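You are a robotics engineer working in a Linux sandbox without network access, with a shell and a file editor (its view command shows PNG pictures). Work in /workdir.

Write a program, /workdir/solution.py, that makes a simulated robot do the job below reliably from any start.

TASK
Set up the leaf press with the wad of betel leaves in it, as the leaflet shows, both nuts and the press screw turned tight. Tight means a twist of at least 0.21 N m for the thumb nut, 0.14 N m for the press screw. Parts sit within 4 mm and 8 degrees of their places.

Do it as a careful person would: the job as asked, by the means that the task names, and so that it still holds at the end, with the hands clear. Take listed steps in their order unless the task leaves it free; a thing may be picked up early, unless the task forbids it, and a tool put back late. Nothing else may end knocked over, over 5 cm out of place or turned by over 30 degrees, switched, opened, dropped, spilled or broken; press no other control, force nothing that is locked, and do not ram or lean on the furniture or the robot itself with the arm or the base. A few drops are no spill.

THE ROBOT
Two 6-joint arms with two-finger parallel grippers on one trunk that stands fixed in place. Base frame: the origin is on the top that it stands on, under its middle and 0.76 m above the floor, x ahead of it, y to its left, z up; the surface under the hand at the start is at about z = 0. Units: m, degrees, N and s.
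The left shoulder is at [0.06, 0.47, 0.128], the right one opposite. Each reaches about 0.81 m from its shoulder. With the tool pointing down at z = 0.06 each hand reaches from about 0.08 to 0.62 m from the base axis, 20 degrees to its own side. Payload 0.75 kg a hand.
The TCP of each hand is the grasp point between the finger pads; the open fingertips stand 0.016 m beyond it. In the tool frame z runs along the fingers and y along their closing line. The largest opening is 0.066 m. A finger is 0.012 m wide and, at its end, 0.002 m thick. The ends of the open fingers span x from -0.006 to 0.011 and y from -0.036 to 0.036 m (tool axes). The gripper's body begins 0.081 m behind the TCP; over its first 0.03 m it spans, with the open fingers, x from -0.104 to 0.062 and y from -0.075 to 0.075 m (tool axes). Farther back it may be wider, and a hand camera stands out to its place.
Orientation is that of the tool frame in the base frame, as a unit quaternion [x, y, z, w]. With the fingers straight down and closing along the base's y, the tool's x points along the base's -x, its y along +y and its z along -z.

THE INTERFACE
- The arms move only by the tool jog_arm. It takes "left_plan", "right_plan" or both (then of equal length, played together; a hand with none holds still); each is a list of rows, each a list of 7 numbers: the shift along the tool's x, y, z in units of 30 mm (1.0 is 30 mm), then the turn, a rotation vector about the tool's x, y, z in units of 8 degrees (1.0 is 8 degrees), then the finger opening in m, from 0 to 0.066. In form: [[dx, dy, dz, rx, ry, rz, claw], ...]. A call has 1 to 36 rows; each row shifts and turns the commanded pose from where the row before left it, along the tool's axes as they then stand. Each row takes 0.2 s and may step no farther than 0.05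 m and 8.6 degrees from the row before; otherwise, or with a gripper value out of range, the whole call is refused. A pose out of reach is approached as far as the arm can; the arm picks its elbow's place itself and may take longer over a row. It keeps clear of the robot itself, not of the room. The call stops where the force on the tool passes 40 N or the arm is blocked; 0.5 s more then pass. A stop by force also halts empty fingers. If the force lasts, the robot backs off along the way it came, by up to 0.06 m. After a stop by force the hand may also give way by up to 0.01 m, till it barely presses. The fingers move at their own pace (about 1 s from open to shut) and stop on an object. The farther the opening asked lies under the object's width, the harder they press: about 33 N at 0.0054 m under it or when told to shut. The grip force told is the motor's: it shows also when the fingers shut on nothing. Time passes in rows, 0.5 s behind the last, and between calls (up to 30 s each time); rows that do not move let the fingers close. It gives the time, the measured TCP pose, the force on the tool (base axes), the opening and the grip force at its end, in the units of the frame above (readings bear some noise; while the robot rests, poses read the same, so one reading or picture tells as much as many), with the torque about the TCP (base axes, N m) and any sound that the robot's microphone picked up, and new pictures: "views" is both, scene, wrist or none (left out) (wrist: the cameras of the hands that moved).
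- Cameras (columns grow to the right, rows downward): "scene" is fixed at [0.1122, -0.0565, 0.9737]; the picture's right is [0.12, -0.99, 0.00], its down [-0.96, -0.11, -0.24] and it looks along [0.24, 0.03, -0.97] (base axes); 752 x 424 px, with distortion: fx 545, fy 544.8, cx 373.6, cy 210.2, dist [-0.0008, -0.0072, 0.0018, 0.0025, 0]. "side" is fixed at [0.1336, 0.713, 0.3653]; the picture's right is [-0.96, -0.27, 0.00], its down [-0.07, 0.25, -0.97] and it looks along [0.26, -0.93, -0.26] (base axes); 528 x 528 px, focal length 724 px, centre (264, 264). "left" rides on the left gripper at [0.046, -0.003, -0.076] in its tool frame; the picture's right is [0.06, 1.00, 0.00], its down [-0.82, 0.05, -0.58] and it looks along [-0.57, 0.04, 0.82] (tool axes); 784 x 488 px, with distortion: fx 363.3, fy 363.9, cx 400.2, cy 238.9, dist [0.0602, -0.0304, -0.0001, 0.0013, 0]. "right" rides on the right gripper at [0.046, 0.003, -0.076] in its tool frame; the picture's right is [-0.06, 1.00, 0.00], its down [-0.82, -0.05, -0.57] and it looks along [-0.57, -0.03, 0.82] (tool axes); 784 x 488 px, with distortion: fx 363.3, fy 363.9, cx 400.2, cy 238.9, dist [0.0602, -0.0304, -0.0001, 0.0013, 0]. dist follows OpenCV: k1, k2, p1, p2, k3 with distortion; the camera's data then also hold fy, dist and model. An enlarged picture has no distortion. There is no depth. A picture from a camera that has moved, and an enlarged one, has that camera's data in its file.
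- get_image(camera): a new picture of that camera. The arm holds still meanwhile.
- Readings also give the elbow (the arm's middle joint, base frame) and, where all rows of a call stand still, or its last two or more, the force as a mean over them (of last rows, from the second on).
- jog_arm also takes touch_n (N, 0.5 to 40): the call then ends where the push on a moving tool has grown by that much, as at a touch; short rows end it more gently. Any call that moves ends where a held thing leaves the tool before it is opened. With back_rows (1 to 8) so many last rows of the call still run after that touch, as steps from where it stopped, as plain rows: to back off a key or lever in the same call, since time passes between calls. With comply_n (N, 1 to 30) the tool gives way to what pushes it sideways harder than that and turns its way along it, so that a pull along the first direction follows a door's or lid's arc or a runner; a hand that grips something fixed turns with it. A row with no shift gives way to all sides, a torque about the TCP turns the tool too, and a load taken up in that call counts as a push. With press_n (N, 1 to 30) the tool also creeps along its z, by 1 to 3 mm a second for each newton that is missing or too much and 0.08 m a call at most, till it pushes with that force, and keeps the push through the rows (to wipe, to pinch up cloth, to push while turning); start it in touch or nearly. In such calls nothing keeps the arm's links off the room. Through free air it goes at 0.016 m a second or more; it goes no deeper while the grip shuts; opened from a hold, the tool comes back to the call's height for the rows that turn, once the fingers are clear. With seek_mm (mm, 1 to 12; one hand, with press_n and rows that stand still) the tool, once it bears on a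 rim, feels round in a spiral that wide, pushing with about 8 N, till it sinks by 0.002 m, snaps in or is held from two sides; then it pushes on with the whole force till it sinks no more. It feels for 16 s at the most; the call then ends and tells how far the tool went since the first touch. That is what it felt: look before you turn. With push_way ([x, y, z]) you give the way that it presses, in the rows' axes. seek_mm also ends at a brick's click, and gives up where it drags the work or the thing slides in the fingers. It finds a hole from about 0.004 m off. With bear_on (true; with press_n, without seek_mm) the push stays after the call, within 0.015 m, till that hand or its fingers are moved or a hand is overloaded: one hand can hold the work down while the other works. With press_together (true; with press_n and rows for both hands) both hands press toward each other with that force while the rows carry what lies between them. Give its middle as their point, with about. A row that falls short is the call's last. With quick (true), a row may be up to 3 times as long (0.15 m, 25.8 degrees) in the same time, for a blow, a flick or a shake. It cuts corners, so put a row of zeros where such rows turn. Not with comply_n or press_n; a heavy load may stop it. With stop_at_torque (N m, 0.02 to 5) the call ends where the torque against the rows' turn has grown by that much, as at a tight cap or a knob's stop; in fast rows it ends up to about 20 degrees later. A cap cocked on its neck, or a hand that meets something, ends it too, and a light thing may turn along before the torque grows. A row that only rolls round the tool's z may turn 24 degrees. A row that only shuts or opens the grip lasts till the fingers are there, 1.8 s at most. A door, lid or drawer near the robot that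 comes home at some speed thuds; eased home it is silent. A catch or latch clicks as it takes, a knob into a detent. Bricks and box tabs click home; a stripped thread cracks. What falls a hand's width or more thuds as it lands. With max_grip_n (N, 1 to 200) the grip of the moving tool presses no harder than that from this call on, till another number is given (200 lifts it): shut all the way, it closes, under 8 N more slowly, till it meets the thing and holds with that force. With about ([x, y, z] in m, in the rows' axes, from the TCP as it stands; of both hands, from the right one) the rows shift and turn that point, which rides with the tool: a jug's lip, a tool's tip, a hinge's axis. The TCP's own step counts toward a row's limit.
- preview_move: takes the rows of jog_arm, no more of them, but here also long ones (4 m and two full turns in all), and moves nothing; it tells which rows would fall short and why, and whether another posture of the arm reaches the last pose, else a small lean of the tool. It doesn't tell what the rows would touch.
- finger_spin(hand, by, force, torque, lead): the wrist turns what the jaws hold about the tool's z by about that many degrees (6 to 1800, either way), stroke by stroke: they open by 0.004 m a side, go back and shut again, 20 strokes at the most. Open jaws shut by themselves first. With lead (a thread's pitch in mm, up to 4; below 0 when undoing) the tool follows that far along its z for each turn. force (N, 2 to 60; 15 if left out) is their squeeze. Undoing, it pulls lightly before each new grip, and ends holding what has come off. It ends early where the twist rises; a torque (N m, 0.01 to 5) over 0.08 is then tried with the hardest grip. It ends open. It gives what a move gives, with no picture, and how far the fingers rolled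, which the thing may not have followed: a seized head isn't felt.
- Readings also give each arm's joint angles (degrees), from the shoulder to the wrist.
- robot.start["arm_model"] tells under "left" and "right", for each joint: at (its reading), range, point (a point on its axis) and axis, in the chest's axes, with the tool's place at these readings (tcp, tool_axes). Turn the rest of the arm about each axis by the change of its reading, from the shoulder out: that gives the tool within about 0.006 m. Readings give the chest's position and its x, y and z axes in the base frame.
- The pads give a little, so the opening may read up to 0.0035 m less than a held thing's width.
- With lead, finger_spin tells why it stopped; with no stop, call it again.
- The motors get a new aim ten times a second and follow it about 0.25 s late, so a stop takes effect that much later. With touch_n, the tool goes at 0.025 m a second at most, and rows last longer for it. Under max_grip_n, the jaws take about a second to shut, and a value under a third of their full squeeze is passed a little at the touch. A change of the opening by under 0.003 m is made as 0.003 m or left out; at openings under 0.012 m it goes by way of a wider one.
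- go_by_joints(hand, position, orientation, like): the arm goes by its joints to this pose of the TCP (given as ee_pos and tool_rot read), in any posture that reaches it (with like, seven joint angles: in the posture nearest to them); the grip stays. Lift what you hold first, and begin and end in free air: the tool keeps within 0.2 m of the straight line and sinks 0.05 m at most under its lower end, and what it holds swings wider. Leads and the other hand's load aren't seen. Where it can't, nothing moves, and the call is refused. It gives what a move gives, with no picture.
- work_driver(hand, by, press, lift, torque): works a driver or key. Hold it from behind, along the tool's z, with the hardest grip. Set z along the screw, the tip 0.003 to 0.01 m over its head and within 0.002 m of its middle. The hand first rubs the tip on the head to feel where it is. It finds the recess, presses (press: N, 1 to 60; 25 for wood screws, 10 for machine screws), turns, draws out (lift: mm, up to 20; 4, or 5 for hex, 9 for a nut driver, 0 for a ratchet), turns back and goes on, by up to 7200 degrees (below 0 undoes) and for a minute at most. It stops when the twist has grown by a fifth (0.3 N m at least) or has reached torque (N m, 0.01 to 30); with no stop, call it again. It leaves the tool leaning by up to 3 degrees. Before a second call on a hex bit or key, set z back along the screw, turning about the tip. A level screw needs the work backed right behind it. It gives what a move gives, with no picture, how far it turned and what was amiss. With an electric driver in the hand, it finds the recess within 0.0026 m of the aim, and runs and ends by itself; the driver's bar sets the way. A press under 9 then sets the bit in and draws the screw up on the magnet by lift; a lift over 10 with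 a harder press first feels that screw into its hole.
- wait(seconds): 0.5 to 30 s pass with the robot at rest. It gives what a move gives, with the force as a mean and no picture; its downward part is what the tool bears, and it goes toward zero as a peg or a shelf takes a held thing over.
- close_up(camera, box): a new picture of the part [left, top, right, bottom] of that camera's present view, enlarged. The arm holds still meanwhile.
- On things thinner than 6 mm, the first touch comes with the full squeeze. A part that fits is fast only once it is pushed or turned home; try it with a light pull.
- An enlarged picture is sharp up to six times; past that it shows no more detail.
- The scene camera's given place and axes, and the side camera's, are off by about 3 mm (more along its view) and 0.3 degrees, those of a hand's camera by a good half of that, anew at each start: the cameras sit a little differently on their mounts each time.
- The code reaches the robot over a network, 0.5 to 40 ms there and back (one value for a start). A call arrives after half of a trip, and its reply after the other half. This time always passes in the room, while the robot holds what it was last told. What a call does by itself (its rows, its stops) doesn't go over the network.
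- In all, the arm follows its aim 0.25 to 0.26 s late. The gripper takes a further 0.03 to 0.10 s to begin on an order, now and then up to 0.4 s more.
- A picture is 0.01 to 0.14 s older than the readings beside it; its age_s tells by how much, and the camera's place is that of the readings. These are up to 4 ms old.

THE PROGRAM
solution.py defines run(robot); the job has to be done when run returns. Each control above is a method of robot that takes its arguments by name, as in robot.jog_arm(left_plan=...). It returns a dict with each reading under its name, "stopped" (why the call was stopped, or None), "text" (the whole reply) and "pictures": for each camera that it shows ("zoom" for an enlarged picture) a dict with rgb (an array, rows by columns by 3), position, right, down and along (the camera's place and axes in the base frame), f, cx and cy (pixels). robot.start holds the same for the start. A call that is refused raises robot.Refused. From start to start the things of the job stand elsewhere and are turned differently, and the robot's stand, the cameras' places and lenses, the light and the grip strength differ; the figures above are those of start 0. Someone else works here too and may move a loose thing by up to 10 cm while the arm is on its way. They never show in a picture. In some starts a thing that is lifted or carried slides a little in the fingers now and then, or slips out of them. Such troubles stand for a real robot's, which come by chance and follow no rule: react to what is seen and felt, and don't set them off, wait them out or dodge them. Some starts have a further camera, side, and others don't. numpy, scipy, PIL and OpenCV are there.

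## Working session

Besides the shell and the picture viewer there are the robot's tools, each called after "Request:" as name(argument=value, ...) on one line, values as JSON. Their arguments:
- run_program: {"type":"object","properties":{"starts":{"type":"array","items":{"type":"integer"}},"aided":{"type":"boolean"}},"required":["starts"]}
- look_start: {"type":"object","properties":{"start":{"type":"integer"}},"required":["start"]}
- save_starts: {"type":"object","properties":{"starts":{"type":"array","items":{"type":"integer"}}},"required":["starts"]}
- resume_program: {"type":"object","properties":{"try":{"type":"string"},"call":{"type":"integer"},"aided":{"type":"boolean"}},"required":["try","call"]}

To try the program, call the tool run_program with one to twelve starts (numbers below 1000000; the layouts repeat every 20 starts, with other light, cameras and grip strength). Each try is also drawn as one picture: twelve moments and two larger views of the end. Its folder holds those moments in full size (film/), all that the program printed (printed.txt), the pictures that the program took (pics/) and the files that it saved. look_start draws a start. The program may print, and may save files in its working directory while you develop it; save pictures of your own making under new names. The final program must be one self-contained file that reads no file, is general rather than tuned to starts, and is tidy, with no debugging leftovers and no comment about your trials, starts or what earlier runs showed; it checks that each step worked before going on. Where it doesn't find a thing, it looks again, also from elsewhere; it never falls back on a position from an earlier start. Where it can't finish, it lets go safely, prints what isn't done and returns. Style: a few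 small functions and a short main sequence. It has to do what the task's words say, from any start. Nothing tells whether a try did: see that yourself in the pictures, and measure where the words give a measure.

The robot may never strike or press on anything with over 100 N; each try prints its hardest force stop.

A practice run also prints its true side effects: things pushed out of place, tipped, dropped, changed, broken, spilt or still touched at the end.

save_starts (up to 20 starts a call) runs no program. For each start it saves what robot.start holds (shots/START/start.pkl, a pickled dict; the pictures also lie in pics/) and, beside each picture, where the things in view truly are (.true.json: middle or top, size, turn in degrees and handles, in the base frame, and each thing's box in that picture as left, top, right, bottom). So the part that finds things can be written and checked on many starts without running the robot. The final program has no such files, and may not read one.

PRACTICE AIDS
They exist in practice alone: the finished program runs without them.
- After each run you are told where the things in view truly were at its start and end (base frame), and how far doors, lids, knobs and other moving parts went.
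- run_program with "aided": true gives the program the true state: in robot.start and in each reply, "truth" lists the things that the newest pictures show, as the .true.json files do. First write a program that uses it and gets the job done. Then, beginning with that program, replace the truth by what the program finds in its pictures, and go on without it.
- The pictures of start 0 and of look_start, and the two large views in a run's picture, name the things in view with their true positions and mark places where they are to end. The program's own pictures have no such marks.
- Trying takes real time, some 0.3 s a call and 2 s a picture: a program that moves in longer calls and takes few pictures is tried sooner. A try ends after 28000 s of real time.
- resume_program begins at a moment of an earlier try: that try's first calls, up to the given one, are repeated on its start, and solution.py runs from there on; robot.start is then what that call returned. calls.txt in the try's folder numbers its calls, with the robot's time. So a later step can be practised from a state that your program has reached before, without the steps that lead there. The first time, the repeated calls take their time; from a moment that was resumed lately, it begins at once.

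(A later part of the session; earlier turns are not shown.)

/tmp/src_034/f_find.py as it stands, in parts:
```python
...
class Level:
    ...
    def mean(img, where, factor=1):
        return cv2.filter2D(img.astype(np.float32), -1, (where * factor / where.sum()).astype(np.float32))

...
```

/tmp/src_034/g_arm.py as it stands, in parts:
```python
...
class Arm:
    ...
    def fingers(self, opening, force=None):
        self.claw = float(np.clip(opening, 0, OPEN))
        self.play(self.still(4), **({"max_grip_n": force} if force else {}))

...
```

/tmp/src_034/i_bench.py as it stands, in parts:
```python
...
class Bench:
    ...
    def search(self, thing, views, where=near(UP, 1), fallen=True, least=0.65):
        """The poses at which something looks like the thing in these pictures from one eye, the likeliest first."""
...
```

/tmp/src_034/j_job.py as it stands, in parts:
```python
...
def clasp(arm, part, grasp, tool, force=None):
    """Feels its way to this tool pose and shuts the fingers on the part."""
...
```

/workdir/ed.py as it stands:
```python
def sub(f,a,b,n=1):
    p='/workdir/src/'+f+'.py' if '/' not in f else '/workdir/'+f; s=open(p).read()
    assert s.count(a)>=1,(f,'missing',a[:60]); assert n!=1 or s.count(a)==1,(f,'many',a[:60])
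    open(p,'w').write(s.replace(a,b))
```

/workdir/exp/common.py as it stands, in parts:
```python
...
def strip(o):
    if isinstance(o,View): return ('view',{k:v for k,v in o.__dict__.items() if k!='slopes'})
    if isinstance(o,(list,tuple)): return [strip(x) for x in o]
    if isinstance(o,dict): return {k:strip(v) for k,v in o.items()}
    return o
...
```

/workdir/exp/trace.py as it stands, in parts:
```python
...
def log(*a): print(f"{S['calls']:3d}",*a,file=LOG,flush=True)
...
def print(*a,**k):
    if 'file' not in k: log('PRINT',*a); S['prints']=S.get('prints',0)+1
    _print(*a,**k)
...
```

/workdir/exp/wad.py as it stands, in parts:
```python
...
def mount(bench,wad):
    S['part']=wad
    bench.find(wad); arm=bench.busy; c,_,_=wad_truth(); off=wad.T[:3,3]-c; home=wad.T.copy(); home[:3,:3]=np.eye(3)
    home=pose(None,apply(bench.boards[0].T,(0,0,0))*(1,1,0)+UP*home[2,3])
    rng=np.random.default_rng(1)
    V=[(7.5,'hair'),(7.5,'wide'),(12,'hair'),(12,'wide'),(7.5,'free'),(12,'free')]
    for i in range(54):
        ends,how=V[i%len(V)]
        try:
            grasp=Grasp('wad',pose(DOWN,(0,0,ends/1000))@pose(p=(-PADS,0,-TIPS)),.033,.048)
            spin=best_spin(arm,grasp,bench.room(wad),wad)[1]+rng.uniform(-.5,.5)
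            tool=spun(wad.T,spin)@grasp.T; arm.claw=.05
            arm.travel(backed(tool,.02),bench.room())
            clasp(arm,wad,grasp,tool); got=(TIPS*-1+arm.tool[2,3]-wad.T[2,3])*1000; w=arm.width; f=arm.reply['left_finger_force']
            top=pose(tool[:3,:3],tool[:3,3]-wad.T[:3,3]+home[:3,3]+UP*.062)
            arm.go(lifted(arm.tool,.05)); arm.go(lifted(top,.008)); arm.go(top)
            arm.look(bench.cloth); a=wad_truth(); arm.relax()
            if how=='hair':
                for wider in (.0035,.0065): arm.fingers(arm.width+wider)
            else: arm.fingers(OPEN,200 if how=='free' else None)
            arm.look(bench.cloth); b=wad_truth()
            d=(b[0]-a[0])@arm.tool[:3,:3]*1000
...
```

```bash
cd /workdir && cat > /tmp/e.py <<'E'
from ed import sub
sub('./exp/wad.py', "V=[(7.5,'hair'),(7.5,'wide'),(12,'hair'),(12,'wide'),(7.5,'free'),(12,'free')]", "V=[(7.5,'hair'),(7.5,'wide'),(3,'hair'),(3,'wide'),(7.5,'free'),(3,'free')]; wad.at_seat=lambda T:False")
sub('./exp/wad.py', "UP*.062", "UP*(.055-ends/1000)")
sub('./exp/wad.py', "range(54)", "range(66)")
E
cp /tmp/e.py e.py; ./py e.py; ./rs 034_start91 95 exp/wad.py
```

```text
(no output)
```

Request:
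resume_program(try="034_start91", call=95, aided=true)

```text
start 91: the program ran to its end; ended at 1910 s after 1393 calls; force stops 0; side effects: none; picture: runs/036_start91/film.png
truly, at the start (base frame, m): leaf press frame middle [0.35, 0.033, 0.072], turned -88.0 degrees; juice beaker middle [0.213, 0.254, 0.034], turned -66.0 degrees; strainer basket middle [0.33, 0.25, 0.033], turned -90.0 degrees; betel leaf wad middle [0.403, 0.227, 0.017], turned 67.0 degrees; piston middle [0.472, 0.281, 0.03], turned -90.0 degrees; crossbar middle [0.242, -0.158, 0.021], turned 78.0 degrees; thumb nut middle [0.35, -0.098, 0.015], turned -117.0 degrees; thumb nut middle [0.301, -0.101, 0.015], turned -94.0 degrees; press screw middle [0.464, -0.144, 0.029], turned -29.0 degrees; strainer board middle [0.355, 0.25, 0.004], turned -90.0 degrees; crossbar board middle [0.338, -0.134, 0.017], turned -94.0 degrees; fresh betel leaf middle [0.397, 0.416, 0.005], its own corners [[0.359, 0.455, 0.005], [0.345, 0.406, 0.006], [0.402, 0.39, 0.005], [0.416, 0.437, 0.004]], 100% lying open; steel cup of fennel seeds middle [0.38, -0.25, 0.02], turned -90.0 degrees; fresh betel leaf middle [0.321, 0.455, 0.005], its own corners [[0.297, 0.398, 0.004], [0.355, 0.404, 0.005], [0.325, 0.52, 0.004], [0.321, 0.52, 0.004]], 100% lying open; steel thali middle [0.37, 0.46, 0.012], turned -90.0 degrees; leaflet middle [0.632, 0.012, 0.133], turned -89.0 degrees
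truly, at the end (base frame, m): leaf press frame middle [0.35, 0.033, 0.072], turned -88.0 degrees; juice beaker middle [0.35, 0.034, 0.042], turned -106.0 degrees; strainer basket middle [0.351, 0.034, 0.063], turned -107.0 degrees; betel leaf wad middle [0.358, 0.258, 0.017], turned 19.0 degrees; piston middle [0.488, 0.273, 0.03], turned -91.0 degrees; crossbar middle [0.242, -0.158, 0.021], turned 78.0 degrees; thumb nut middle [0.35, -0.098, 0.015], turned -117.0 degrees; thumb nut middle [0.301, -0.101, 0.015], turned -94.0 degrees; press screw middle [0.464, -0.144, 0.029], turned -29.0 degrees; strainer board middle [0.372, 0.242, 0.004], turned -91.0 degrees; fresh betel leaf middle [0.397, 0.416, 0.005], its own corners [[0.359, 0.455, 0.005], [0.345, 0.406, 0.006], [0.402, 0.39, 0.005], [0.416, 0.437, 0.004]], 100% lying open; fresh betel leaf middle [0.321, 0.455, 0.005], its own corners [[0.297, 0.398, 0.004], [0.355, 0.404, 0.005], [0.325, 0.52, 0.004], [0.321, 0.52, 0.004]], 100% lying open; steel thali middle [0.37, 0.46, 0.012], turned -90.0 degrees; fresh betel leaf middle [0.399, 0.494, 0.005], its own corners [[0.341, 0.511, 0.004], [0.356, 0.452, 0.006], [0.412, 0.462, 0.005], [0.395, 0.529, 0.004]], 100% lying open; side plate middle [0.31, -0.535, 0.01], turned -90.0 degrees; steel tumbler middle [0.615, 0.415, 0.049], turned -90.0 degrees
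the wad has slid in the fingers
the fingers missed the wad
dev cap
```

```bash
cd /workdir; cat > t_drop.py <<'E'
import sys,re,collections,numpy as np
D=collections.defaultdict(list)
for run in sys.argv[1:]:
    for l in open(f'runs/{run}/log.txt'):
        if 'PRINT' in l: print(l.strip())
        m=re.search(r'DROP (\S+) (\S+) ends (\S+) w(\S+) f(\S+) h\S+ t(\S+) -> t(\S+) dx (\S+) dy (\S+)',l)
        if m: D[m[1],m[2]].append((float(m[8]),float(m[9]),abs(float(m[6])-float(m[7]))>20,float(m[5])))
for k,v in sorted(D.items()): print(k,f'mean {np.mean([np.hypot(a,b) for a,b,*_ in v]):.1f}',' '.join(f"({a:.0f},{b:.0f}){'*'*c}" for a,b,c,f in v))
E
./py t_drop.py 036_start91
```

```text
1025 PRINT the wad has slid in the fingers
1091 PRINT the fingers missed the wad
('3', 'free') mean 23.8 (-2,5) (0,2) (-24,-67)* (-2,-8) (4,3)* (9,-42)* (-3,-14) (39,-23)* (3,49) (1,9) (8,4)
('3', 'hair') mean 15.6 (-2,-7) (-11,14)* (-7,-53) (-0,-7) (0,-41) (4,-4) (1,2) (6,-1) (2,-2) (-9,-25)* (1,-1)
('3', 'wide') mean 25.3 (1,0) (-10,-11) (-26,53)* (-3,-76)* (-2,2)* (-2,18)* (9,-53)* (4,5) (0,-2)* (15,12)
('7.5', 'free') mean 15.5 (3,-12) (7,45) (-7,-11) (-8,0) (-2,25)* (-0,1) (7,0) (10,3) (1,-5) (1,-5) (17,34)
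('7.5', 'hair') mean 27.0 (-22,-8) (-3,18) (-1,16) (-32,-45) (0,6) (-12,-16) (-1,-37) (0,-10) (67,-30)* (6,30)* (-3,6)
('7.5', 'wide') mean 24.5 (-13,-10) (-2,0) (-7,-32) (-0,-1) (3,2) (-2,-43)* (3,-46)* (-9,-39) (3,-20)* (-4,-2) (2,60)
```

```bash
cd /workdir && cat > e.py <<'E'
import re,numpy as np
R=[]
for run in ('035_start91','036_start91'):
    L=open(f'runs/{run}/log.txt').read().split('\n')
    for i,l in enumerate(L):
        m=re.search(r'DROP (\S+) (\S+) ends (\S+) w(\S+) f(\S+) h\S+ t(\S+) -> t(\S+) dx (\S+) dy (\S+)',l)
        if m:
            fl=[x for x in L[i-4:i] if 'fingers mount' in x][0]; mv=[float(v) for v in re.search(r'\[([^\]]*)\]',fl)[1].split()]
            R.append((float(m[4]),float(m[5]),np.hypot(float(m[8]),float(m[9])),min(float(m[6]),180-float(m[6])),np.hypot(*mv[:2]),mv[2],float(m[3])))
R=np.array(R); print(np.round(np.corrcoef(R.T)[2],2))
for lo,hi in ((0,1.6),(1.6,2.5),(2.5,3.3),(3.3,3.7),(3.7,9)): s=(R[:,1]>=lo)&(R[:,1]<hi); print(lo,hi,s.sum(),np.sort(R[s,2]).round())
for lo,hi in ((0,.5),(.5,1.5),(1.5,9)): s=(R[:,3]>=lo)&(R[:,3]<hi); print('tilt',lo,hi,s.sum(),np.sort(R[s,2]).round())
E
./py e.py; grep -n "strainer\|slid in\|missed" runs/036_start91/log.txt | head; W=200 ./lg 036_start91 1000 1100 | grep -v "travel\|look_at" | head -60
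```

```text
[-0.25  0.29  1.    0.08  0.09 -0.09  0.02]
0 1.6 13 [ 1.  1.  2.  2.  4.  5.  5.  7.  9. 10. 12. 13. 15.]
1.6 2.5 13 [ 3.  7.  8.  9. 10. 19. 20. 25. 38. 43. 46. 54. 73.]
2.5 3.3 15 [ 1.  1.  2.  2.  3.  5.  6.  7. 14. 16. 18. 23. 43. 53. 76.]
3.3 3.7 18 [ 2.  3.  4.  5.  6.  6. 17. 18. 20. 21. 27. 37. 44. 45. 49. 55. 59. 71.]
3.7 9 16 [ 4.  6.  7.  8.  9. 16. 18. 18. 31. 33. 37. 40. 41. 42. 46. 60.]
tilt 0 0.5 60 [ 1.  1.  1.  1.  2.  2.  2.  3.  3.  4.  4.  5.  5.  5.  6.  6.  6.  6.
  7.  7.  7.  7.  8.  9.  9.  9. 10. 10. 12. 13. 14. 16. 17. 18. 18. 18.
 19. 20. 20. 21. 23. 25. 27. 33. 37. 38. 40. 41. 42. 43. 43. 44. 46. 46.
 49. 53. 59. 60. 71. 73.]
tilt 0.5 1.5 15 [ 2.  2.  3.  4.  5.  8. 15. 16. 18. 31. 37. 45. 54. 55. 76.]
tilt 1.5 9 0 []
506:1025 PRINT the wad has slid in the fingers
543:1091 PRINT the fingers missed the wad
1002   ease left 1.7 [-0.2 2.7 -1.7][0.4 0.1 0.1] 2.6/1.9/3 2.4/2.4/4 1.7/2.8/7
1004   fingers put 35 -> 35.1 0.0 [0.5 0.6 0.1][0.2 -0.3 0.1]
1005   fingers put 42 -> 42.0 0.1 [-0.3 0.3 -0.4][-0.1 0.1 0.1]
1011  inspect wad 0.55 0.55 0.55 0.32 best [205.6 146.9 1.1] t0 y0 lost: []
1011  route wad left lean 0 h8 SEAT 0.2s
1013   look l approach learnt [-0.2 -0.0 -0.3][0.0 0.0 0.0] | wad [210, 154, 9] y23 t180
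1013    fit approach wad 0.50/1.00 [0.4 0.3 1.2][-0.0 -0.0 -0.0] 1
1019   ease left -0.1 [0.2 -0.1 0.1][0.1 0.4 0.3] 25.3/1.0/2 19.0/0.6/2 13.2/1.5/3 6.9/1.2/3 2.1/0.4/3 -0.1/0.2/4
1021   fingers clasp 0 -> 32.8 2.2 [-1.2 1.3 -0.6][0.2 0.1 0.2]
1022   look l check_hand learnt [0.1 0.0 0.0][0.0 0.0 -0.0] | wad [211, 153, 9] y23 t180
1022    fit slid wad 0.49/0.83 [-0.5 1.4 1.0][0.0 -0.0 0.0] 2
1022    fit check_hand wad 0.46/0.78 [-0.1 1.4 0.0][0.0 -0.0 0.0] 1
1023  route wad left lean 0 h6 SEAT 0.0s
1025   look l check_hand learnt [0.5 -0.0 0.3][-0.0 -0.1 0.0] | wad [353, 251, 41] y58 t179
1025    fit slid wad 0.37/0.87 [-2.5 -0.1 4.7][0.0 -0.0 -0.0] 2
1025    fit check_hand wad 0.22/0.78 [0.5 0.4 0.0][0.0 -0.0 0.0] 1
1025 PRINT the wad has slid in the fingers
1029   look l check_hand learnt [0.0 0.2 -0.2][0.1 0.0 0.0] | wad [352, 253, 46] y58 t179
1029    fit check_hand wad 0.39/0.87 [0.0 0.1 0.0][0.0 -0.0 -0.0] 1
1031   ease left 0.9 [0.2 -0.1 -0.9][0.0 -0.3 0.0] 8.0/0.5/-0 0.9/0.3/2
1032   look l check_hand learnt [0.1 -0.1 0.3][-0.0 -0.0 -0.0] | wad [355, 253, 33] y57 t179
1032    fit check_hand wad 0.36/0.87 [-0.0 -0.1 0.0][0.0 -0.0 -0.0] 1
1035   ease left -1.0 [0.5 -0.5 1.0][-0.2 0.0 -0.1] 4.9/0.4/4 1.6/1.7/2 -1.0/0.7/3
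1038   ease left 0.8 [-0.5 1.9 -0.8][0.2 0.1 -0.5] 2.5/1.1/2 1.2/1.8/5 0.8/2.0/6
1040   fingers put 36 -> 35.7 0.1 [-0.7 -0.2 -1.1][-0.1 -0.1 0.1]
1041   fingers put 42 -> 41.8 0.1 [-0.4 1.0 -0.4][0.2 0.1 -0.1]
1047    fit confirm blue board 0.66/0.70 [1.7 -5.6 -0.0][0.0 0.0 -1.0] 1
1047    fit confirm piston 0.14/0.43 [2.0 -3.4 0.6][1.2 5.8 -0.3] 1
1047  inspect wad 0.38 0.38 0.38 0.31 best [353.9 243.9 8.9] t0 y-0 lost: []
1055   ease left -0.1 [0.3 -0.0 0.1][0.1 -0.1 0.1] 11.8/1.3/2 5.6/0.1/3 1.9/1.1/3 -0.9/1.4/2 5.0/1.1/-4 1.3/1.5/2 -0.1/0.3/3
1057   fingers clasp 0 -> 32.1 3.3 [-0.9 1.2 -1.1][0.0 -0.0 0.3]
1061   look l mount learnt [0.1 -0.2 -0.1][0.0 -0.0 -0.1] | wad [355, 249, 67] y58 t180
1063   fingers mount 66 -> 65.9 0.2 [-0.1 -0.2 -0.9][-0.2 -0.2 0.1]
1064   look l mount learnt [-0.1 0.0 0.1][0.0 0.0 0.0] | wad [342, 264, 17] y51 t0
1064 DROP 7.5 wide ends 4.4 w32.1 f3.3 h67 t180 -> t0 dx 3 dy -20 z17
1068   ease left 0.8 [0.6 -0.1 -0.8][0.1 -0.0 -0.1] 12.4/1.7/0 4.6/2.2/2 0.8/0.6/2
1070   fingers clasp 0 -> 32.5 1.8 [-1.6 0.7 -0.4][-0.1 0.2 0.1]
1074   look l mount learnt [0.1 -0.1 -0.0][0.0 -0.0 -0.1] | wad [354, 248, 70] y52 t0
1076   fingers mount 36 -> 35.5 0.0 [0.3 -0.2 -0.2][0.0 -0.2 0.2]
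1077   fingers mount 42 -> 41.6 0.1 [-0.8 -0.1 0.1][-0.2 0.1 0.0]
1078   look l mount learnt [-0.1 -0.0 -0.0][-0.0 0.0 0.1] | wad [354, 250, 17] y51 t0
1078 DROP 3 hair ends 0.9 w32.5 f1.8 h70 t0 -> t0 dx 2 dy -2 z17
1089   ease left -2.2 [0.4 -0.5 2.2][-0.3 -0.2 0.2] 11.9/0.1/1 5.7/0.4/2 1.5/0.7/3 -0.3/1.5/0 5.4/0.5/-5 1.3/0.4/3 -2.1/1.3/2 6.9/0.6/-4 1.1/1.3/2 -2.2/0.6/1
1091   fingers clasp 0 -> 43.3 0.8 [-0.3 -0.5 0.1][-0.3 -0.2 0.1]
1091 PRINT the fingers missed the wad
1093   fingers back_off 53 -> 53.1 0.1 [1.5 -1.1 0.2][-0.3 -0.5 -0.1]
1099    fit confirm piston 0.32/0.43 [-0.1 -8.1 2.4][-14.5 -7.4 0.6] 1
1099  inspect wad 0.35 0.35 0.35 0.29 best [350.3 243.8 8.2] t0 y-0 lost: []
```

```bash
cd /workdir && cat > e.py <<'E'
from ed import sub
sub('./exp/wad.py', "V=[(7.5,'hair'),(7.5,'wide'),(3,'hair'),(3,'wide'),(7.5,'free'),(3,'free')]", "V=[(7.5,'hair'),(7.5,'wide')]")
sub('./exp/wad.py', "range(66)", "range(36)")
sub('./exp/wad.py', "clasp(arm,wad,grasp,tool); got=", """clasp(arm,wad,grasp,tool); sq=lambda:arm.reply['left_finger_force']; seq=[f'{arm.width*1000:.1f}/{sq()}']
            if i<4: arm.fingers(0,1.0); seq.append(f'again {arm.width*1000:.1f}/{sq()}')
            for n in range(6):
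                if sq()<1.7: break
                o=arm.width+.0045+.0003*n; arm.fingers(o); o2=arm.width; arm.fingers(0,1.0); seq.append(f'{o*1000:.1f}>{o2*1000:.1f}>{arm.width*1000:.1f}/{sq()}')
            log('GRIP',*seq)
            got=""")
E
./py e.py; ./rs 034_start91 95 exp/wad.py
```

```text
(no output)
```

Request:
resume_program(try="034_start91", call=95, aided=true)

```text
start 91: the program ran to its end; ended at 1010 s after 707 calls; force stops 0; side effects: none; picture: runs/037_start91/film.png
truly, at the start (base frame, m): leaf press frame middle [0.35, 0.033, 0.072], turned -88.0 degrees; juice beaker middle [0.213, 0.254, 0.034], turned -66.0 degrees; strainer basket middle [0.33, 0.25, 0.033], turned -90.0 degrees; betel leaf wad middle [0.403, 0.227, 0.017], turned 67.0 degrees; piston middle [0.472, 0.281, 0.03], turned -90.0 degrees; crossbar middle [0.242, -0.158, 0.021], turned 78.0 degrees; thumb nut middle [0.35, -0.098, 0.015], turned -117.0 degrees; thumb nut middle [0.301, -0.101, 0.015], turned -94.0 degrees; press screw middle [0.464, -0.144, 0.029], turned -29.0 degrees; strainer board middle [0.355, 0.25, 0.004], turned -90.0 degrees; crossbar board middle [0.338, -0.134, 0.017], turned -94.0 degrees; fresh betel leaf middle [0.397, 0.416, 0.005], its own corners [[0.359, 0.455, 0.005], [0.345, 0.406, 0.006], [0.402, 0.39, 0.005], [0.416, 0.437, 0.004]], 100% lying open; steel cup of fennel seeds middle [0.38, -0.25, 0.02], turned -90.0 degrees; fresh betel leaf middle [0.321, 0.455, 0.005], its own corners [[0.297, 0.398, 0.004], [0.355, 0.404, 0.005], [0.325, 0.52, 0.004], [0.321, 0.52, 0.004]], 100% lying open; steel thali middle [0.37, 0.46, 0.012], turned -90.0 degrees; leaflet middle [0.632, 0.012, 0.133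], turned -89.0 degrees
truly, at the end (base frame, m): leaf press frame middle [0.35, 0.033, 0.072], turned -88.0 degrees; juice beaker middle [0.35, 0.034, 0.042], turned -106.0 degrees; strainer basket middle [0.351, 0.034, 0.063], turned -107.0 degrees; betel leaf wad middle [0.349, 0.251, 0.017], turned 80.0 degrees; piston middle [0.472, 0.281, 0.03], turned -90.0 degrees; crossbar middle [0.242, -0.158, 0.021], turned 78.0 degrees; thumb nut middle [0.35, -0.098, 0.015], turned -117.0 degrees; thumb nut middle [0.301, -0.101, 0.015], turned -94.0 degrees; press screw middle [0.464, -0.144, 0.029], turned -29.0 degrees; strainer board middle [0.355, 0.25, 0.004], turned -90.0 degrees; fresh betel leaf middle [0.397, 0.416, 0.005], its own corners [[0.359, 0.455, 0.005], [0.345, 0.406, 0.006], [0.402, 0.39, 0.005], [0.416, 0.437, 0.004]], 100% lying open; fresh betel leaf middle [0.321, 0.455, 0.005], its own corners [[0.297, 0.398, 0.004], [0.355, 0.404, 0.005], [0.325, 0.52, 0.004], [0.321, 0.52, 0.004]], 100% lying open; steel thali middle [0.37, 0.46, 0.012], turned -90.0 degrees; fresh betel leaf middle [0.399, 0.494, 0.005], its own corners [[0.341, 0.511, 0.004], [0.356, 0.452, 0.006], [0.412, 0.462, 0.005], [0.395, 0.529, 0.004]], 100% lying open; side plate middle [0.31, -0.535, 0.01], turned -90.0 degrees; steel tumbler middle [0.615, 0.415, 0.049], turned -90.0 degrees
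dev cap
```

```bash
cd /workdir; ./py t_drop.py 037_start91; grep "GRIP" runs/037_start91/log.txt | cut -c10-150 | head -36
```

```text
('7.5', 'hair') mean 9.1 (-4,8) (6,11) (-7,3) (0,-0) (1,26) (2,0) (-3,1) (-0,3) (-2,-5) (12,10) (6,-21) (10,3) (-5,-0) (-11,8) (4,1) (1,-1) (-11,12) (2,7)
('7.5', 'wide') mean 18.8 (-6,-12) (-3,19) (-4,-2) (-5,-20) (4,18) (-2,4) (-11,7) (-17,65)* (4,10) (-0,-0) (11,12) (1,1) (5,-2) (-11,5) (-5,51) (12,52) (-11,17) (6,-3)
32.1/3.9 again 32.1/3.5 36.6>36.1>32.8/1.7 37.6>37.8>32.1/3.5 37.2>37.2>33.4/1.0
32.8/1.4 again 32.8/0.9
32.1/3.9 again 32.1/3.6 36.6>36.1>32.5/2.9 37.3>37.6>31.7/4.5 36.8>37.0>32.3/2.9 37.7>37.4>32.1/3.8 37.8>38.2>32.1/3.3 38.1>38.2>32.8/2.0
31.9/3.6 again 31.9/3.7 36.4>35.9>32.5/2.0 37.3>37.6>31.7/3.8 36.8>37.0>33.2/0.9
33.2/0.7
32.1/2.7 36.6>36.1>32.8/2.0 37.6>37.8>31.9/3.7 37.0>37.2>32.1/3.6 37.5>37.2>33.4/0.2
31.5/3.4 36.0>35.7>32.1/2.4 36.9>37.2>31.5/3.7 36.6>36.5>32.8/0.3
32.1/4.2 36.6>37.2>33.4/0.6
32.5/2.4 37.0>36.5>33.2/1.0
32.1/3.0 36.6>37.2>33.4/0.7
32.5/1.4
31.9/3.6 36.4>35.9>32.5/2.0 37.3>37.6>31.9/3.5 37.0>37.0>33.2/1.1
32.1/4.2 36.6>37.2>33.0/1.7 37.8>38.0>32.3/3.4 37.4>37.4>33.6/0.7
32.1/2.6 36.6>36.1>32.5/1.6
32.3/3.1 36.8>37.4>30.7/10.2 35.5>35.9>32.5/2.2 37.6>37.6>32.5/2.9 37.9>37.6>32.3/3.0 38.0>38.4>32.3/3.3 38.3>38.2>32.3/2.9
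31.9/2.3 36.4>35.9>32.1/1.5
32.1/1.8 36.6>36.1>32.5/1.1
31.7/3.4 36.2>35.7>32.3/1.6
33.2/1.3
31.9/2.9 36.4>35.9>32.5/1.9 37.3>37.6>31.7/3.2 36.8>36.7>32.5/0.9
32.3/3.1 36.8>36.3>33.0/2.1 37.8>37.8>32.3/3.1 37.4>37.4>33.6/0.8
32.1/1.9 36.6>36.1>32.5/0.9
31.5/4.2 36.0>35.5>32.1/2.4 36.9>37.2>31.7/3.1 36.8>36.7>33.0/1.1
31.9/3.8 36.4>35.9>32.5/1.7 37.3>37.6>31.9/3.4 37.0>37.0>32.1/3.3 37.5>37.2>32.1/2.9 37.8>38.0>32.1/3.1 38.1>38.0>32.5/1.4
31.7/3.3 36.2>35.7>32.3/1.7 37.1>37.4>31.5/3.2 36.6>36.7>31.5/3.9 36.9>36.5>32.8/0.8
31.9/3.5 36.4>35.9>33.4/1.1
33.4/1.4
31.9/2.0 36.4>35.9>31.7/3.4 36.5>36.7>32.5/1.0
31.5/3.7 36.0>36.5>32.8/0.4
31.9/4.0 36.4>35.9>32.5/2.0 37.3>37.6>32.1/3.6 37.2>37.0>32.1/3.1 37.5>37.2>32.1/3.0 37.8>38.0>32.1/3.2 38.1>38.0>32.1/3.3
33.2/1.4
32.1/3.8 36.6>36.1>32.8/1.3
31.9/3.6 36.4>35.9>32.5/2.0 37.3>37.6>32.1/3.4 37.2>37.2>33.4/0.4
32.3/3.7 36.8>37.4>31.5/1.5
33.2/1.1
31.9/2.7 36.4>35.9>32.5/1.1
```

```bash
cd /workdir && W=220 ./lg 034_start78 240 450 | grep -v "travel\|fingers look_at\|fingers release\|roll grip\|look . look_at" | cut -c1-220 | head -130
```

```text
240   look r check_hand learnt [0.1 0.1 0.1][0.0 0.0 -0.0] | nut [253, -10, 161] y-113 t1; nut [424, -115, 15] y84 t0
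240    fit check_hand nut 0.59/0.71 [-0.0 -0.0 -0.0][0.1 -0.1 -0.1] 1
240    sight [0.1 -0.1 0.0][0.0 -0.0 -0.0] mouth 0.46/0.83
243   ease left -0.9 [0.1 -0.5 0.9][-0.0 -0.1 -0.2] 4.4/1.2/2 1.0/0.5/3 -0.9/0.5/0
246   ease left 0.4 [0.4 -0.1 -0.4][0.0 0.0 -0.1] 1.6/0.4/3 1.3/0.4/3 0.4/0.4/3
248   ease left 4.3 [-0.0 -0.5 -4.3][-0.1 -0.1 0.2] 4.5/0.3/5 4.3/0.5/11
249   look r check_hand learnt [-0.1 -0.1 -0.1][-0.0 0.0 -0.0] | nut [253, -9, 141] y-116 t0; nut [424, -115, 15] y84 t0
249    fit check_hand nut 0.63/0.71 [-0.1 -0.0 -0.0][0.1 -0.4 -0.1] 1
251   fingers put 30 -> 29.7 0.0 [-0.2 -0.1 -0.0][-0.0 0.1 0.1]
252   fingers put 36 -> 35.9 0.0 [0.1 -0.0 0.1][-0.0 -0.0 -0.0]
258  inspect nut 0.50 0.14 0.14 0.14 best [250.5 -7.5 134.7] t1 y95 lost: []
258 === TIGHTEN nut
260   look r approach learnt [0.6 -0.1 0.1][-0.0 -0.1 -0.1] | nut [253, -9, 141] y-116 t0; nut [424, -115, 15] y84 t0
260    fit approach nut 0.60/0.94 [0.1 0.0 0.2][0.1 0.0 -0.0] 1
262   look r grip learnt [-0.0 0.2 0.2][0.2 -0.1 -0.1] | frame [248, 52, 72] y-85 t0; nut [253, -9, 141] y-116 t0; nut [424, -115, 15] y84 t0
262    fit grip nut 0.40/0.94 [0.2 -0.3 1.3][-0.1 0.0 0.0] 1
268   ease left 0.3 [-0.1 0.7 -0.3][0.2 0.4 -0.3] 28.8/1.3/3 21.5/0.4/3 15.6/1.8/3 8.0/0.6/2 4.8/1.3/3 0.3/0.7/1
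270   fingers clasp 0 -> 26.7 18.3 [-0.2 0.7 0.0][0.2 -0.2 0.1]
271   roll tighten 284 J6 141.0 twist 0.14 w25.1 F [3.4 6.7 -0.2] [0.4 1.3 -0.2] 
275   look r grip learnt [0.2 -0.3 -0.3][-0.0 0.0 -0.3] | frame [249, 52, 72] y-86 t0; nut [253, -10, 140] y-51 t0; nut [424, -115, 15] y84 t0
275    fit grip nut 0.46/0.96 [0.1 -0.5 -0.7][-0.0 -0.2 -0.0] 1
275   ease left -0.5 [0.2 1.1 0.5][-0.1 0.9 0.1] 
277   fingers clasp 0 -> 26.2 17.3 [-1.8 -0.5 0.2][-0.1 -0.0 0.1]
278   roll tighten 284 J6 141.8 twist 0.11 w25.1 F [0.6 -1.0 0.4] [3.9 -5.9 -0.5] 
282   look r grip learnt [-0.1 -0.2 0.2][-0.0 -0.0 0.1] | frame [252, 48, 72] y-89 t0; nut [252, -14, 140] y37 t0; nut [424, -115, 15] y84 t0
282    fit grip nut 0.45/0.86 [-0.9 -4.0 -0.2][0.0 -0.2 -0.0] 1
289   ease left 0.2 [0.0 -0.1 -0.2][-0.3 0.2 0.0] 3.0/1.8/-3 3.1/0.4/1 1.7/0.9/3 1.4/0.4/2 0.0/1.3/3 2.5/2.1/-5 0.2/0.1/1
291   fingers clasp 0 -> 26.7 17.1 [0.1 -0.1 -0.2][-0.1 -0.0 -0.1]
292   roll tighten 284 J6 141.0 twist 0.13 w25.1 F [0.7 1.3 0.5] [1.7 -1.2 0.0] 
296   look r grip learnt [-0.1 0.2 0.1][0.1 -0.0 0.0] | frame [252, 48, 72] y-89 t0; nut [252, -14, 139] y127 t0; nut [424, -115, 15] y84 t0
296    fit grip nut 0.47/0.99 [-0.1 -0.2 0.2][-0.0 -0.2 -0.0] 1
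300   ease left 0.4 [-0.3 1.1 -0.3][-0.1 0.1 0.1] 3.7/2.4/-3 6.5/1.3/-2 2.5/0.3/3 0.4/1.1/3
302   fingers clasp 0 -> 26.5 18.8 [-1.8 0.9 0.1][0.1 0.0 0.1]
303   roll tighten 284 J6 141.3 twist 0.17 w25.4 F [-0.6 -3.7 0.5] [3.2 -4.2 -0.2] 
307   look r grip learnt [-0.2 -0.2 -0.0][-0.0 0.0 0.0] | frame [254, 46, 72] y-92 t0; nut [252, -16, 138] y-143 t0; nut [424, -115, 15] y84 t0
307    fit grip nut 0.48/0.91 [-0.6 -2.5 0.1][0.1 -0.3 -0.0] 1
310   ease left -1.1 [0.2 0.0 1.1][0.1 0.0 -0.3] 7.5/1.3/-3 5.7/0.5/1 -1.1/0.2/-0
312   fingers clasp 0 -> 26.7 18.7 [-0.5 0.2 -0.0][-0.0 0.1 0.1]
313   roll tighten 284 J6 140.9 twist 0.13 w25.1 F [0.8 0.3 3.1] [2.5 -5.2 -0.2] 
317   look r grip learnt [0.1 -0.0 0.1][0.0 -0.0 0.0] | frame [255, 44, 72] y-93 t0; nut [251, -18, 137] y-53 t0; nut [424, -115, 15] y84 t0
317    fit grip nut 0.50/0.88 [-0.6 -1.9 -0.0][0.0 -0.2 -0.0] 1
321   ease left -0.1 [-0.1 -0.1 0.1][-0.0 -0.0 -0.1] 8.2/2.9/-5 3.7/1.3/3 1.1/1.1/3 -0.1/0.1/2
323   fingers clasp 0 -> 26.7 18.0 [-0.2 0.3 -0.0][0.0 -0.0 0.1]
324   roll tighten 284 J6 141.0 twist 0.10 w25.1 F [0.5 0.0 -0.5] [1.4 -2.3 -0.3] 
328   look r grip learnt [0.2 -0.0 -0.1][-0.0 -0.0 0.0] | frame [255, 44, 72] y-94 t0; nut [251, -18, 136] y37 t0; nut [424, -115, 15] y84 t0
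328    fit grip nut 0.47/0.94 [0.1 -0.3 0.1][-0.0 -0.1 -0.0] 1
334   ease left -1.8 [-0.5 0.4 1.8][-0.1 -0.1 0.0] 6.7/1.3/-4 2.6/1.2/2 0.3/2.3/0 5.6/1.3/-4 2.0/1.8/2 -1.8/0.7/1
336   fingers clasp 0 -> 26.7 19.0 [-1.1 0.8 -0.1][0.0 0.0 0.1]
337   roll tighten 284 J6 141.1 twist 0.11 w25.1 F [2.2 4.8 0.3] [1.8 -1.5 -0.0] 
341   look r grip learnt [-0.2 0.1 0.1][0.0 0.0 -0.0] | frame [255, 43, 72] y-94 t0; nut [251, -19, 135] y127 t0; nut [424, -115, 15] y84 t0
341    fit grip nut 0.45/1.00 [-0.0 -0.3 0.2][-0.0 -0.1 -0.0] 1
348   ease left -1.3 [0.3 -0.2 1.3][-0.1 -0.1 -0.0] 3.7/2.3/-3 5.2/1.5/-2 -1.4/1.6/2 4.3/1.4/-3 2.0/0.9/1 1.2/0.7/3 -1.3/0.3/3
350   fingers clasp 0 -> 26.7 18.3 [-0.4 0.4 0.0][0.3 -0.1 -0.0]
351    ! jog_arm {'stop_at_torque': 0.1} {'stopped': 'stopped in row 34 (right hand): the torque grew by the amount asked; the commanded pose is now the measured one'}
351   roll tighten 284 J6 121.4 twist -0.25 w25.1 F [-1.4 -2.3 0.6] [2.7 -1.8 -0.0] STOP
355   look r grip learnt [-1.0 1.2 -0.4][0.1 0.2 0.2] | frame [255, 43, 72] y-94 t0; nut [251, -19, 134] y-123 t0; nut [424, -115, 15] y84 t0
355    fit grip nut 0.45/1.00 [-0.3 0.7 0.2][-0.0 0.1 0.0] 1
355   ease left -0.3 [1.2 0.2 0.3][0.1 -0.2 0.5] 
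357   fingers clasp 0 -> 26.7 31.6 [0.6 0.7 -0.2][0.2 -0.2 0.1]
358   roll wrench 2 J6 107.0 twist 0.20 w26.7 F [4.7 7.3 1.0] [0.0 -0.0 0.0] 
359   roll wrench 2 J6 109.1 twist 0.18 w26.5 F [3.8 7.7 0.7] [-0.1 -0.0 -0.0] 
360   roll wrench 2 J6 111.2 twist 0.15 w26.2 F [3.3 6.7 0.0] [-0.1 -0.1 0.0] 
361   roll wrench 2 J6 113.4 twist 0.10 w25.9 F [2.8 6.5 1.5] [-0.0 -0.0 -0.0] 
362   roll wrench 2 J6 115.5 twist 0.12 w25.7 F [1.0 3.0 -0.2] [-0.0 -0.1 -0.0] 
363   roll wrench 2 J6 117.5 twist 0.05 w25.4 F [-0.5 -1.1 1.0] [-0.1 -0.1 0.0] 
364   roll wrench 2 J6 119.4 twist 0.03 w25.1 F [0.4 0.0 0.4] [-0.0 -0.1 -0.0] 
365   roll wrench 2 J6 120.8 twist 0.24 w24.8 F [-0.9 -0.6 -0.2] [-0.1 -0.0 -0.0] 
366   roll wrench 2 J6 122.9 twist 0.25 w24.8 F [1.4 -1.4 -0.4] [-0.1 -0.0 0.0] 
367   roll wrench 2 J6 125.0 twist 0.32 w24.8 F [0.0 -0.4 0.1] [-0.0 -0.0 0.1] 
368   roll wrench 2 J6 126.6 twist 0.36 w24.8 F [1.7 2.7 -0.7] [-0.3 -0.1 -0.0] 
369   roll wrench 2 J6 128.7 twist 0.35 w24.8 F [1.3 3.2 0.5] [-0.1 -0.0 0.1] 
370   roll wrench 2 J6 130.7 twist 0.43 w24.8 F [1.8 1.5 -0.6] [-0.1 -0.0 0.0] 
374   look r sits learnt [0.3 -0.1 0.1][-0.1 0.0 0.0] | frame [255, 43, 72] y-94 t0; nut [251, -19, 134] y-132 t0; nut [424, -115, 15] y84 t0
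377    fit sits nut 0.29/1.00 [-2.4 -6.8 5.6][0.2 -0.1 -0.0] 3
377  sits nut False
377 PRINT Trying again: the nut is tight before it is down.
379   fingers back_off 76 -> 65.9 0.0 [0.0 -0.1 -0.1][-0.0 -0.0 0.0]
383    fit confirm frame 0.11/0.35 [0.7 0.5 0.0][-0.0 0.0 -1.2] 1
383  inspect nut 0.41 0.13 0.11 0.09 best [248.4 -17.3 127.3] t1 y95 lost: []
383  route nut right lean 20 h5 SEAT 1.4s
385   look r approach learnt [0.0 -1.2 -0.7][-0.2 0.1 -0.1] | nut [251, -19, 134] y-132 t0; nut [424, -115, 15] y84 t0
385    fit approach nut 0.50/0.97 [-0.3 -0.1 0.4][1.6 0.7 0.1] 1
392   ease left -0.1 [-0.9 0.6 0.2][0.4 0.1 -0.1] 29.2/0.1/3 22.6/0.4/3 16.6/2.1/3 10.1/0.9/3 4.8/0.9/4 1.9/0.5/3 -0.1/1.1/-3
394   fingers clasp 0 -> 25.4 17.9 [-1.2 -0.3 -0.1][-0.1 0.2 0.5]
395   look r check_hand learnt [-0.0 0.2 -0.1][0.0 -0.0 0.0] | nut [251, -19, 134] y-132 t0; nut [424, -115, 15] y84 t0
395    fit check_hand nut 0.53/0.65 [-0.3 0.0 -0.0][0.0 -0.6 -0.0] 1
396    ! jog_arm {} {'stopped': 'stopped in row 6 (right hand): the held thing left the tool; the commanded pose is now the measured one'}
396 PRINT Trying again: the nut left the fingers.
398   fingers back_off 10 -> 10.0 0.0 [0.1 0.5 0.2][0.2 -0.1 -0.0]
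400  inspect nut  lost: ['nut']
408    fit place blue board 0.64/0.67 [0.1 0.1 -0.0][-0.0 0.0 -0.1] 1
408    fit place teal board 0.61/0.76 [0.1 0.4 -0.1][0.0 0.0 0.1] 1
408    fit place frame 0.10/0.56 [1.0 -1.8 0.0][0.0 -0.0 -1.3] 1
408    search place frame 0.44 0.19 0.13 0.05 best [252.3 41.9 -0.0] t0 y85 -> 1
408  survey sightings frame [254, 40, 72] y-94 t0; beaker [255, 41, 42] y146 t0; basket [256, 41, 63] y-90 t0; wad [259, 42, 51] y-137 t0; piston [256, 42, 82] y106 t0; crossbar [254, 40, 124] y-95 t0; nut [249, -22, 134
408    search sightings nut 0.23 0.14 0.13 0.13 best [277.0 -8.9 6.5] t15 y0 -> 0
413  inspect nut 0.48 0.12 0.12 0.11 best [246.8 -20.2 127.5] t1 y85 lost: []
413 === TIGHTEN nut
415   look r approach learnt [-0.0 -0.1 0.0][-0.0 -0.0 0.0] | nut [249, -22, 134] y-132 t0; nut [424, -115, 15] y84 t0
415    fit approach nut 0.56/0.94 [0.0 0.2 -0.1][0.5 0.0 -0.0] 1
417   look r grip learnt [0.6 0.3 -0.0][0.1 -0.2 -0.2] | frame [254, 40, 72] y-94 t0; nut [249, -22, 134] y-132 t0; nut [424, -115, 15] y84 t0
417    fit grip nut 0.36/0.95 [0.5 -0.1 1.2][-0.1 0.1 0.0] 1
423   ease left 0.6 [-0.6 0.4 -0.6][0.1 0.1 -0.1] 26.6/1.5/3 21.4/0.5/2 16.0/2.0/3 9.8/0.9/3 2.5/1.8/2 0.6/0.7/2
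425   fingers clasp 0 -> 25.4 17.8 [-0.4 0.4 0.2][0.0 -0.1 0.1]
426    ! jog_arm {'stop_at_torque': 0.1} {'stopped': 'stopped in row 3 (right hand): the torque grew by the amount asked; the commanded pose is now the measured one'}
426   roll tighten 284 J6 -137.8 twist -0.24 w25.4 F [-0.6 -0.5 0.5] [0.2 0.2 0.2] STOP
430   look r grip learnt [-0.2 0.1 0.4][0.0 -0.1 0.1] | frame [254, 40, 72] y-94 t0; nut [249, -22, 134] y-132 t0; nut [424, -115, 15] y84 t0
430    fit grip nut 0.36/0.96 [-0.2 -0.2 -0.4][-0.0 -0.1 -0.0] 1
431   ease left 0.0 [-0.7 0.2 0.0][0.4 0.2 -0.2] 0.0/0.7/2
433   fingers clasp 0 -> 26.7 31.8 [-0.1 0.0 -0.2][0.0 -0.1 0.2]
434   roll wrench 2 J6 -152.8 twist 0.23 w26.5 F [-0.3 -1.1 -1.1] [-0.2 -0.1 -0.0] 
435   roll wrench 2 J6 -150.9 twist 0.18 w26.5 F [-0.3 -0.7 -0.3] [-0.5 0.1 0.2] 
436   roll wrench 2 J6 -148.7 twist 0.12 w26.2 F [1.8 5.5 0.4] [0.2 0.3 0.0] 
437   roll wrench 2 J6 -146.6 twist 0.10 w25.9 F [-1.0 -0.5 0.5] [-0.4 -0.2 -0.0] 
438   roll wrench 2 J6 -144.3 twist 0.06 w25.7 F [3.0 6.2 0.6] [0.3 0.3 0.0] 
439   roll wrench 2 J6 -142.8 twist 0.00 w25.4 F [-0.8 -1.4 0.5] [-0.4 -0.1 -0.0] 
440   roll wrench 2 J6 -140.8 twist 0.11 w25.1 F [4.1 7.6 2.5] [0.2 0.2 0.0] 
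441   roll wrench 2 J6 -139.3 twist 0.38 w25.1 F [-0.8 -1.5 0.5] [-0.0 0.0 -0.1] 
442   roll wrench 2 J6 -137.2 twist 0.48 w25.1 F [-0.3 -0.8 -0.6] [0.1 0.2 0.0] 
446   look r sits learnt [0.2 -0.1 -0.5][-0.1 -0.0 0.0] | frame [254, 40, 72] y-94 t0; nut [249, -22, 134] y-133 t0; nut [424, -115, 15] y84 t0
449    fit sits nut 0.40/0.95 [0.2 -0.5 1.1][-0.1 0.1 0.0] 3
449  sits nut True
449 === MOUNT nut t 734 cpu 190s
```

```bash
cd /workdir && W=200 ./lg 034_start47 430 545 | grep "look r grip\|look l grip\|roll tighten\|PRINT\|fit \|inspect\|TIGHTEN\|ease left [3-9]" | sed 's/; nut \[[0-9]*, -*[0-9]*, 134\] y-*[0-9]* t0$//' | head -60; W=200 ./lg 034_start47 596 665 | grep -v "travel\|look_at" | head -50
```

```text
436  inspect nut 0.46 0.12 0.11 0.11 best [270.2 49.8 134.9] t1 y107 lost: []
436 === TIGHTEN nut
439    fit approach nut 0.41/0.94 [0.1 0.3 1.1][-1.6 -0.5 -0.1] 1
441   look l grip learnt [-0.1 -0.3 -0.3][0.1 -0.1 -0.1] | frame [290, -15, 72] y-73 t0; nut [307, -74, 134] y-168 t0; nut [272, 45, 142] y3 t0
441    fit grip nut 0.46/0.95 [-0.2 -0.3 0.4][-0.0 0.1 0.0] 1
454   roll tighten 284 J6 141.8 twist 0.10 w25.3 F [-1.5 -1.3 0.2] [-1.3 -0.9 -0.6] 
458   look l grip learnt [0.3 0.0 -0.2][0.0 -0.0 -0.1] | frame [290, -14, 72] y-73 t0; nut [308, -74, 134] y-168 t0; nut [272, 45, 141] y85 t0
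458    fit grip nut 0.46/0.96 [-0.2 0.3 -0.3][-0.4 0.0 0.0] 1
464   roll tighten 284 J6 141.3 twist 0.12 w25.3 F [0.2 -2.8 -0.8] [-0.1 -2.5 -0.4] 
468   look l grip learnt [-0.1 0.1 -0.1][0.0 0.1 0.1] | frame [290, -14, 72] y-73 t0; nut [308, -74, 134] y-168 t0; nut [272, 45, 140] y175 t0
468    fit grip nut 0.43/0.96 [0.3 0.0 -0.1][-0.3 0.1 0.0] 1
471   roll tighten 284 J6 142.1 twist 0.17 w25.3 F [1.0 -4.5 3.9] [-4.3 1.1 0.1] 
475   look l grip learnt [-0.0 0.0 0.1][0.0 -0.0 0.0] | frame [290, -12, 72] y-72 t0; nut [309, -71, 134] y-167 t0; nut [271, 47, 139] y-96 t0
475    fit grip nut 0.45/0.97 [-0.7 1.6 0.1][-0.3 0.0 0.0] 1
481   roll tighten 284 J6 141.3 twist 0.15 w25.3 F [-2.0 -0.4 -0.4] [-2.5 0.1 -0.4] 
485   look l grip learnt [-0.0 -0.1 0.1][-0.0 0.0 0.0] | frame [290, -12, 72] y-72 t0; nut [309, -71, 134] y-167 t0; nut [271, 47, 138] y-5 t0
485    fit grip nut 0.49/0.97 [-0.1 0.1 0.1][-0.2 -0.0 0.0] 1
493   roll tighten 284 J6 142.1 twist 0.16 w25.3 F [-1.0 -1.5 0.8] [-4.2 0.8 -0.1] 
497   look l grip learnt [-0.0 -0.0 0.0][-0.0 -0.0 -0.1] | frame [290, -10, 72] y-72 t0; nut [309, -69, 134] y-167 t0; nut [271, 49, 137] y84 t0
497    fit grip nut 0.49/0.95 [-0.8 1.4 0.1][-0.2 0.0 0.0] 1
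507   roll tighten 284 J6 141.8 twist 0.16 w25.3 F [-2.0 -0.6 1.5] [-5.0 0.9 0.2] 
511   look l grip learnt [0.0 0.2 0.1][0.0 0.0 0.1] | frame [290, -8, 72] y-71 t0; nut [310, -66, 134] y-166 t0; nut [270, 51, 136] y175 t0
511    fit grip nut 0.47/0.99 [-0.7 2.4 0.1][-0.2 0.0 0.0] 1
517   roll tighten 284 J6 141.5 twist 0.15 w25.3 F [0.3 -4.3 2.4] [-4.7 1.6 -0.4] 
521   look l grip learnt [-0.4 0.1 -0.2][0.0 0.0 -0.1] | frame [294, -4, 74] y-70 t3; nut [319, -61, 136] y-165 t3; nut [277, 56, 137] y-96 t3
521    fit grip nut 0.08/0.50 [0.0 0.3 0.1][-0.1 0.1 0.0] 1
524   ease left 4.2 [0.6 1.8 -4.1][0.6 0.3 -0.2] 5.9/3.5/-4 4.4/1.7/3 4.2/1.8/10
524 PRINT Trying again: the fingers don't get round the nut.
532    fit confirm frame 0.08/0.53 [0.4 0.0 -0.0][0.0 -0.0 -0.7] 1
532 PRINT Trying again: the frame has moved.
543    fit place blue board 0.78/0.88 [-0.1 0.0 0.0][0.0 -0.0 0.0] 1
543    fit place teal board 0.66/0.81 [0.1 -0.1 -0.1][0.0 0.0 -0.1] 1
543    fit place frame 0.46/0.49 [0.3 9.4 -0.0][0.0 -0.0 3.0] 1
596    fit sits nut 0.45/0.96 [-0.2 -0.2 -0.1][0.1 -0.1 0.0] 3
596  sits nut True
596 === MOUNT screw t 995 cpu 218s
601  inspect screw 0.37 0.11 0.10 0.09 best [438.9 -265.9 61.3] t180 y-156 lost: []
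601  route screw right lean 135 h17 stand [93.1 -99.8 21.8] t90 y45 1.5s
603   look r approach learnt [-0.2 -0.5 -0.1][-0.0 0.1 -0.1] | screw [440, -271, 31] y-96 t180
603    fit approach screw 0.43/0.98 [0.0 0.2 1.5][-0.2 0.2 0.8] 1
609   ease left 0.7 [-0.1 -0.6 -0.4][0.0 0.4 -0.0] 28.5/3.6/-2 21.7/0.3/-2 16.2/0.4/-2 11.0/0.6/-2 5.1/0.9/-3 0.7/0.1/-2
611   fingers clasp 0 -> 10.6 19.8 [0.3 0.3 0.2][-0.1 0.0 0.3]
612   look r check_hand learnt [0.2 0.3 0.0][0.1 -0.0 0.0] | screw [440, -271, 31] y-96 t180
612    fit check_hand screw 0.47/0.29 [0.4 0.0 -0.0][-1.2 0.2 1.0] 1
613  route screw right lean 135 h17 stand [93.1 -99.8 21.8] t90 y45 1.1s
615   look r check_hand learnt [-1.0 0.6 -0.1][-0.0 -0.0 0.3] | screw [117, -84, 50] y124 t89
615    fit check_hand screw 0.51/0.30 [-0.2 0.3 -0.0][2.2 0.2 -1.4] 1
619   ease left -0.4 [-3.3 -0.0 0.4][-0.2 0.4 0.4] 9.7/2.2/1 3.9/0.3/2 1.5/0.9/3 -0.4/3.3/3
620   look r check_hand learnt [0.5 -0.5 -0.3][-0.1 -0.0 -0.0] | screw [120, -83, 34] y128 t89
620    fit check_hand screw 0.47/0.29 [0.1 -0.1 -0.0][-0.1 -0.2 0.0] 1
622   ease left -0.2 [-1.1 0.5 0.2][0.1 0.2 0.1] 1.4/1.3/2 -0.2/1.2/2
626   ease left 2.0 [1.1 -2.7 -2.0][-0.6 0.2 -0.7] 2.5/0.4/3 2.5/2.5/4 2.4/2.9/6 2.0/3.0/7
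628   fingers put 14 -> 14.6 0.2 [-0.3 1.2 1.1][0.6 0.1 -0.1]
629   fingers put 21 -> 21.6 0.1 [-0.1 -0.7 -0.7][-0.1 0.1 -0.2]
635  inspect screw 0.48 0.48 0.48 0.13 best [93.3 -96.1 20.6] t90 y133 lost: []
635  route screw left lean 60 h47 SEAT 0.5s
638   look l approach learnt [0.6 -0.8 0.7][-0.2 0.1 0.2] | screw [117, -79, 21] y134 t90
638    fit approach screw 0.43/1.00 [-0.2 -0.4 -0.3][-0.1 -0.1 0.2] 1
650   ease left -1.0 [-1.4 -1.6 2.4][-0.2 0.1 -0.2] 30.4/0.6/1 25.5/1.7/1 18.6/0.4/2 13.2/0.4/1 6.9/1.2/2 3.0/0.7/1 0.9/1.6/1 0.6/5.7/-4 6.0/1.6/-5 4.7/3.4/1 1.3/0.5/2 -1.0/3.1/1
652   fingers clasp 0 -> 40.6 19.9 [0.1 0.1 -0.1][0.1 -0.1 0.4]
653   look l check_hand learnt [0.1 -0.1 -0.2][0.0 0.0 0.0] | screw [118, -81, 21] y131 t89
653    fit check_hand screw 0.47/0.80 [-0.9 0.5 0.0][2.3 0.1 -0.2] 1
654  route screw left lean 60 h51 SEAT 0.0s
656   look l check_hand learnt [0.6 -0.0 -0.3][0.2 -0.1 0.0] | screw [288, -3, 190] y-19 t0
656    fit slid screw 0.36/0.80 [0.7 -0.3 1.3][-0.1 1.4 0.4] 6
656    fit slid screw 0.36/0.80 [3.5 -0.3 43.0][-0.2 44.0 0.3] 84
656    sight [-0.4 -0.6 0.0][0.0 -0.0 0.0] mouth 0.70/0.74
659   ease left -0.5 [-0.5 -0.3 0.5][-0.1 0.1 -0.1] 8.4/1.6/2 1.4/0.4/2 -0.5/0.5/2
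660   look l check_hand learnt [0.2 0.0 0.6][-0.0 -0.0 0.0] | screw [289, -4, 174] y-20 t1
660    fit slid screw 0.30/0.80 [0.2 0.0 0.5][-0.1 0.5 -0.0] 6
660    fit slid screw 0.30/0.80 [3.8 0.0 42.0][-0.0 43.1 -0.0] 84
660 PRINT Trying again: the screw has slid in the fingers.
662  route screw left lean 59 h51 stand [93.1 -99.8 21.8] t90 y45 1.0s
664   look l check_hand learnt [-0.3 -0.2 -0.3][0.0 0.0 0.0] | screw [117, -84, 50] y139 t91
664    fit check_hand screw 0.45/0.80 [-0.2 0.0 -0.0][-0.2 -0.2 0.1] 1
```

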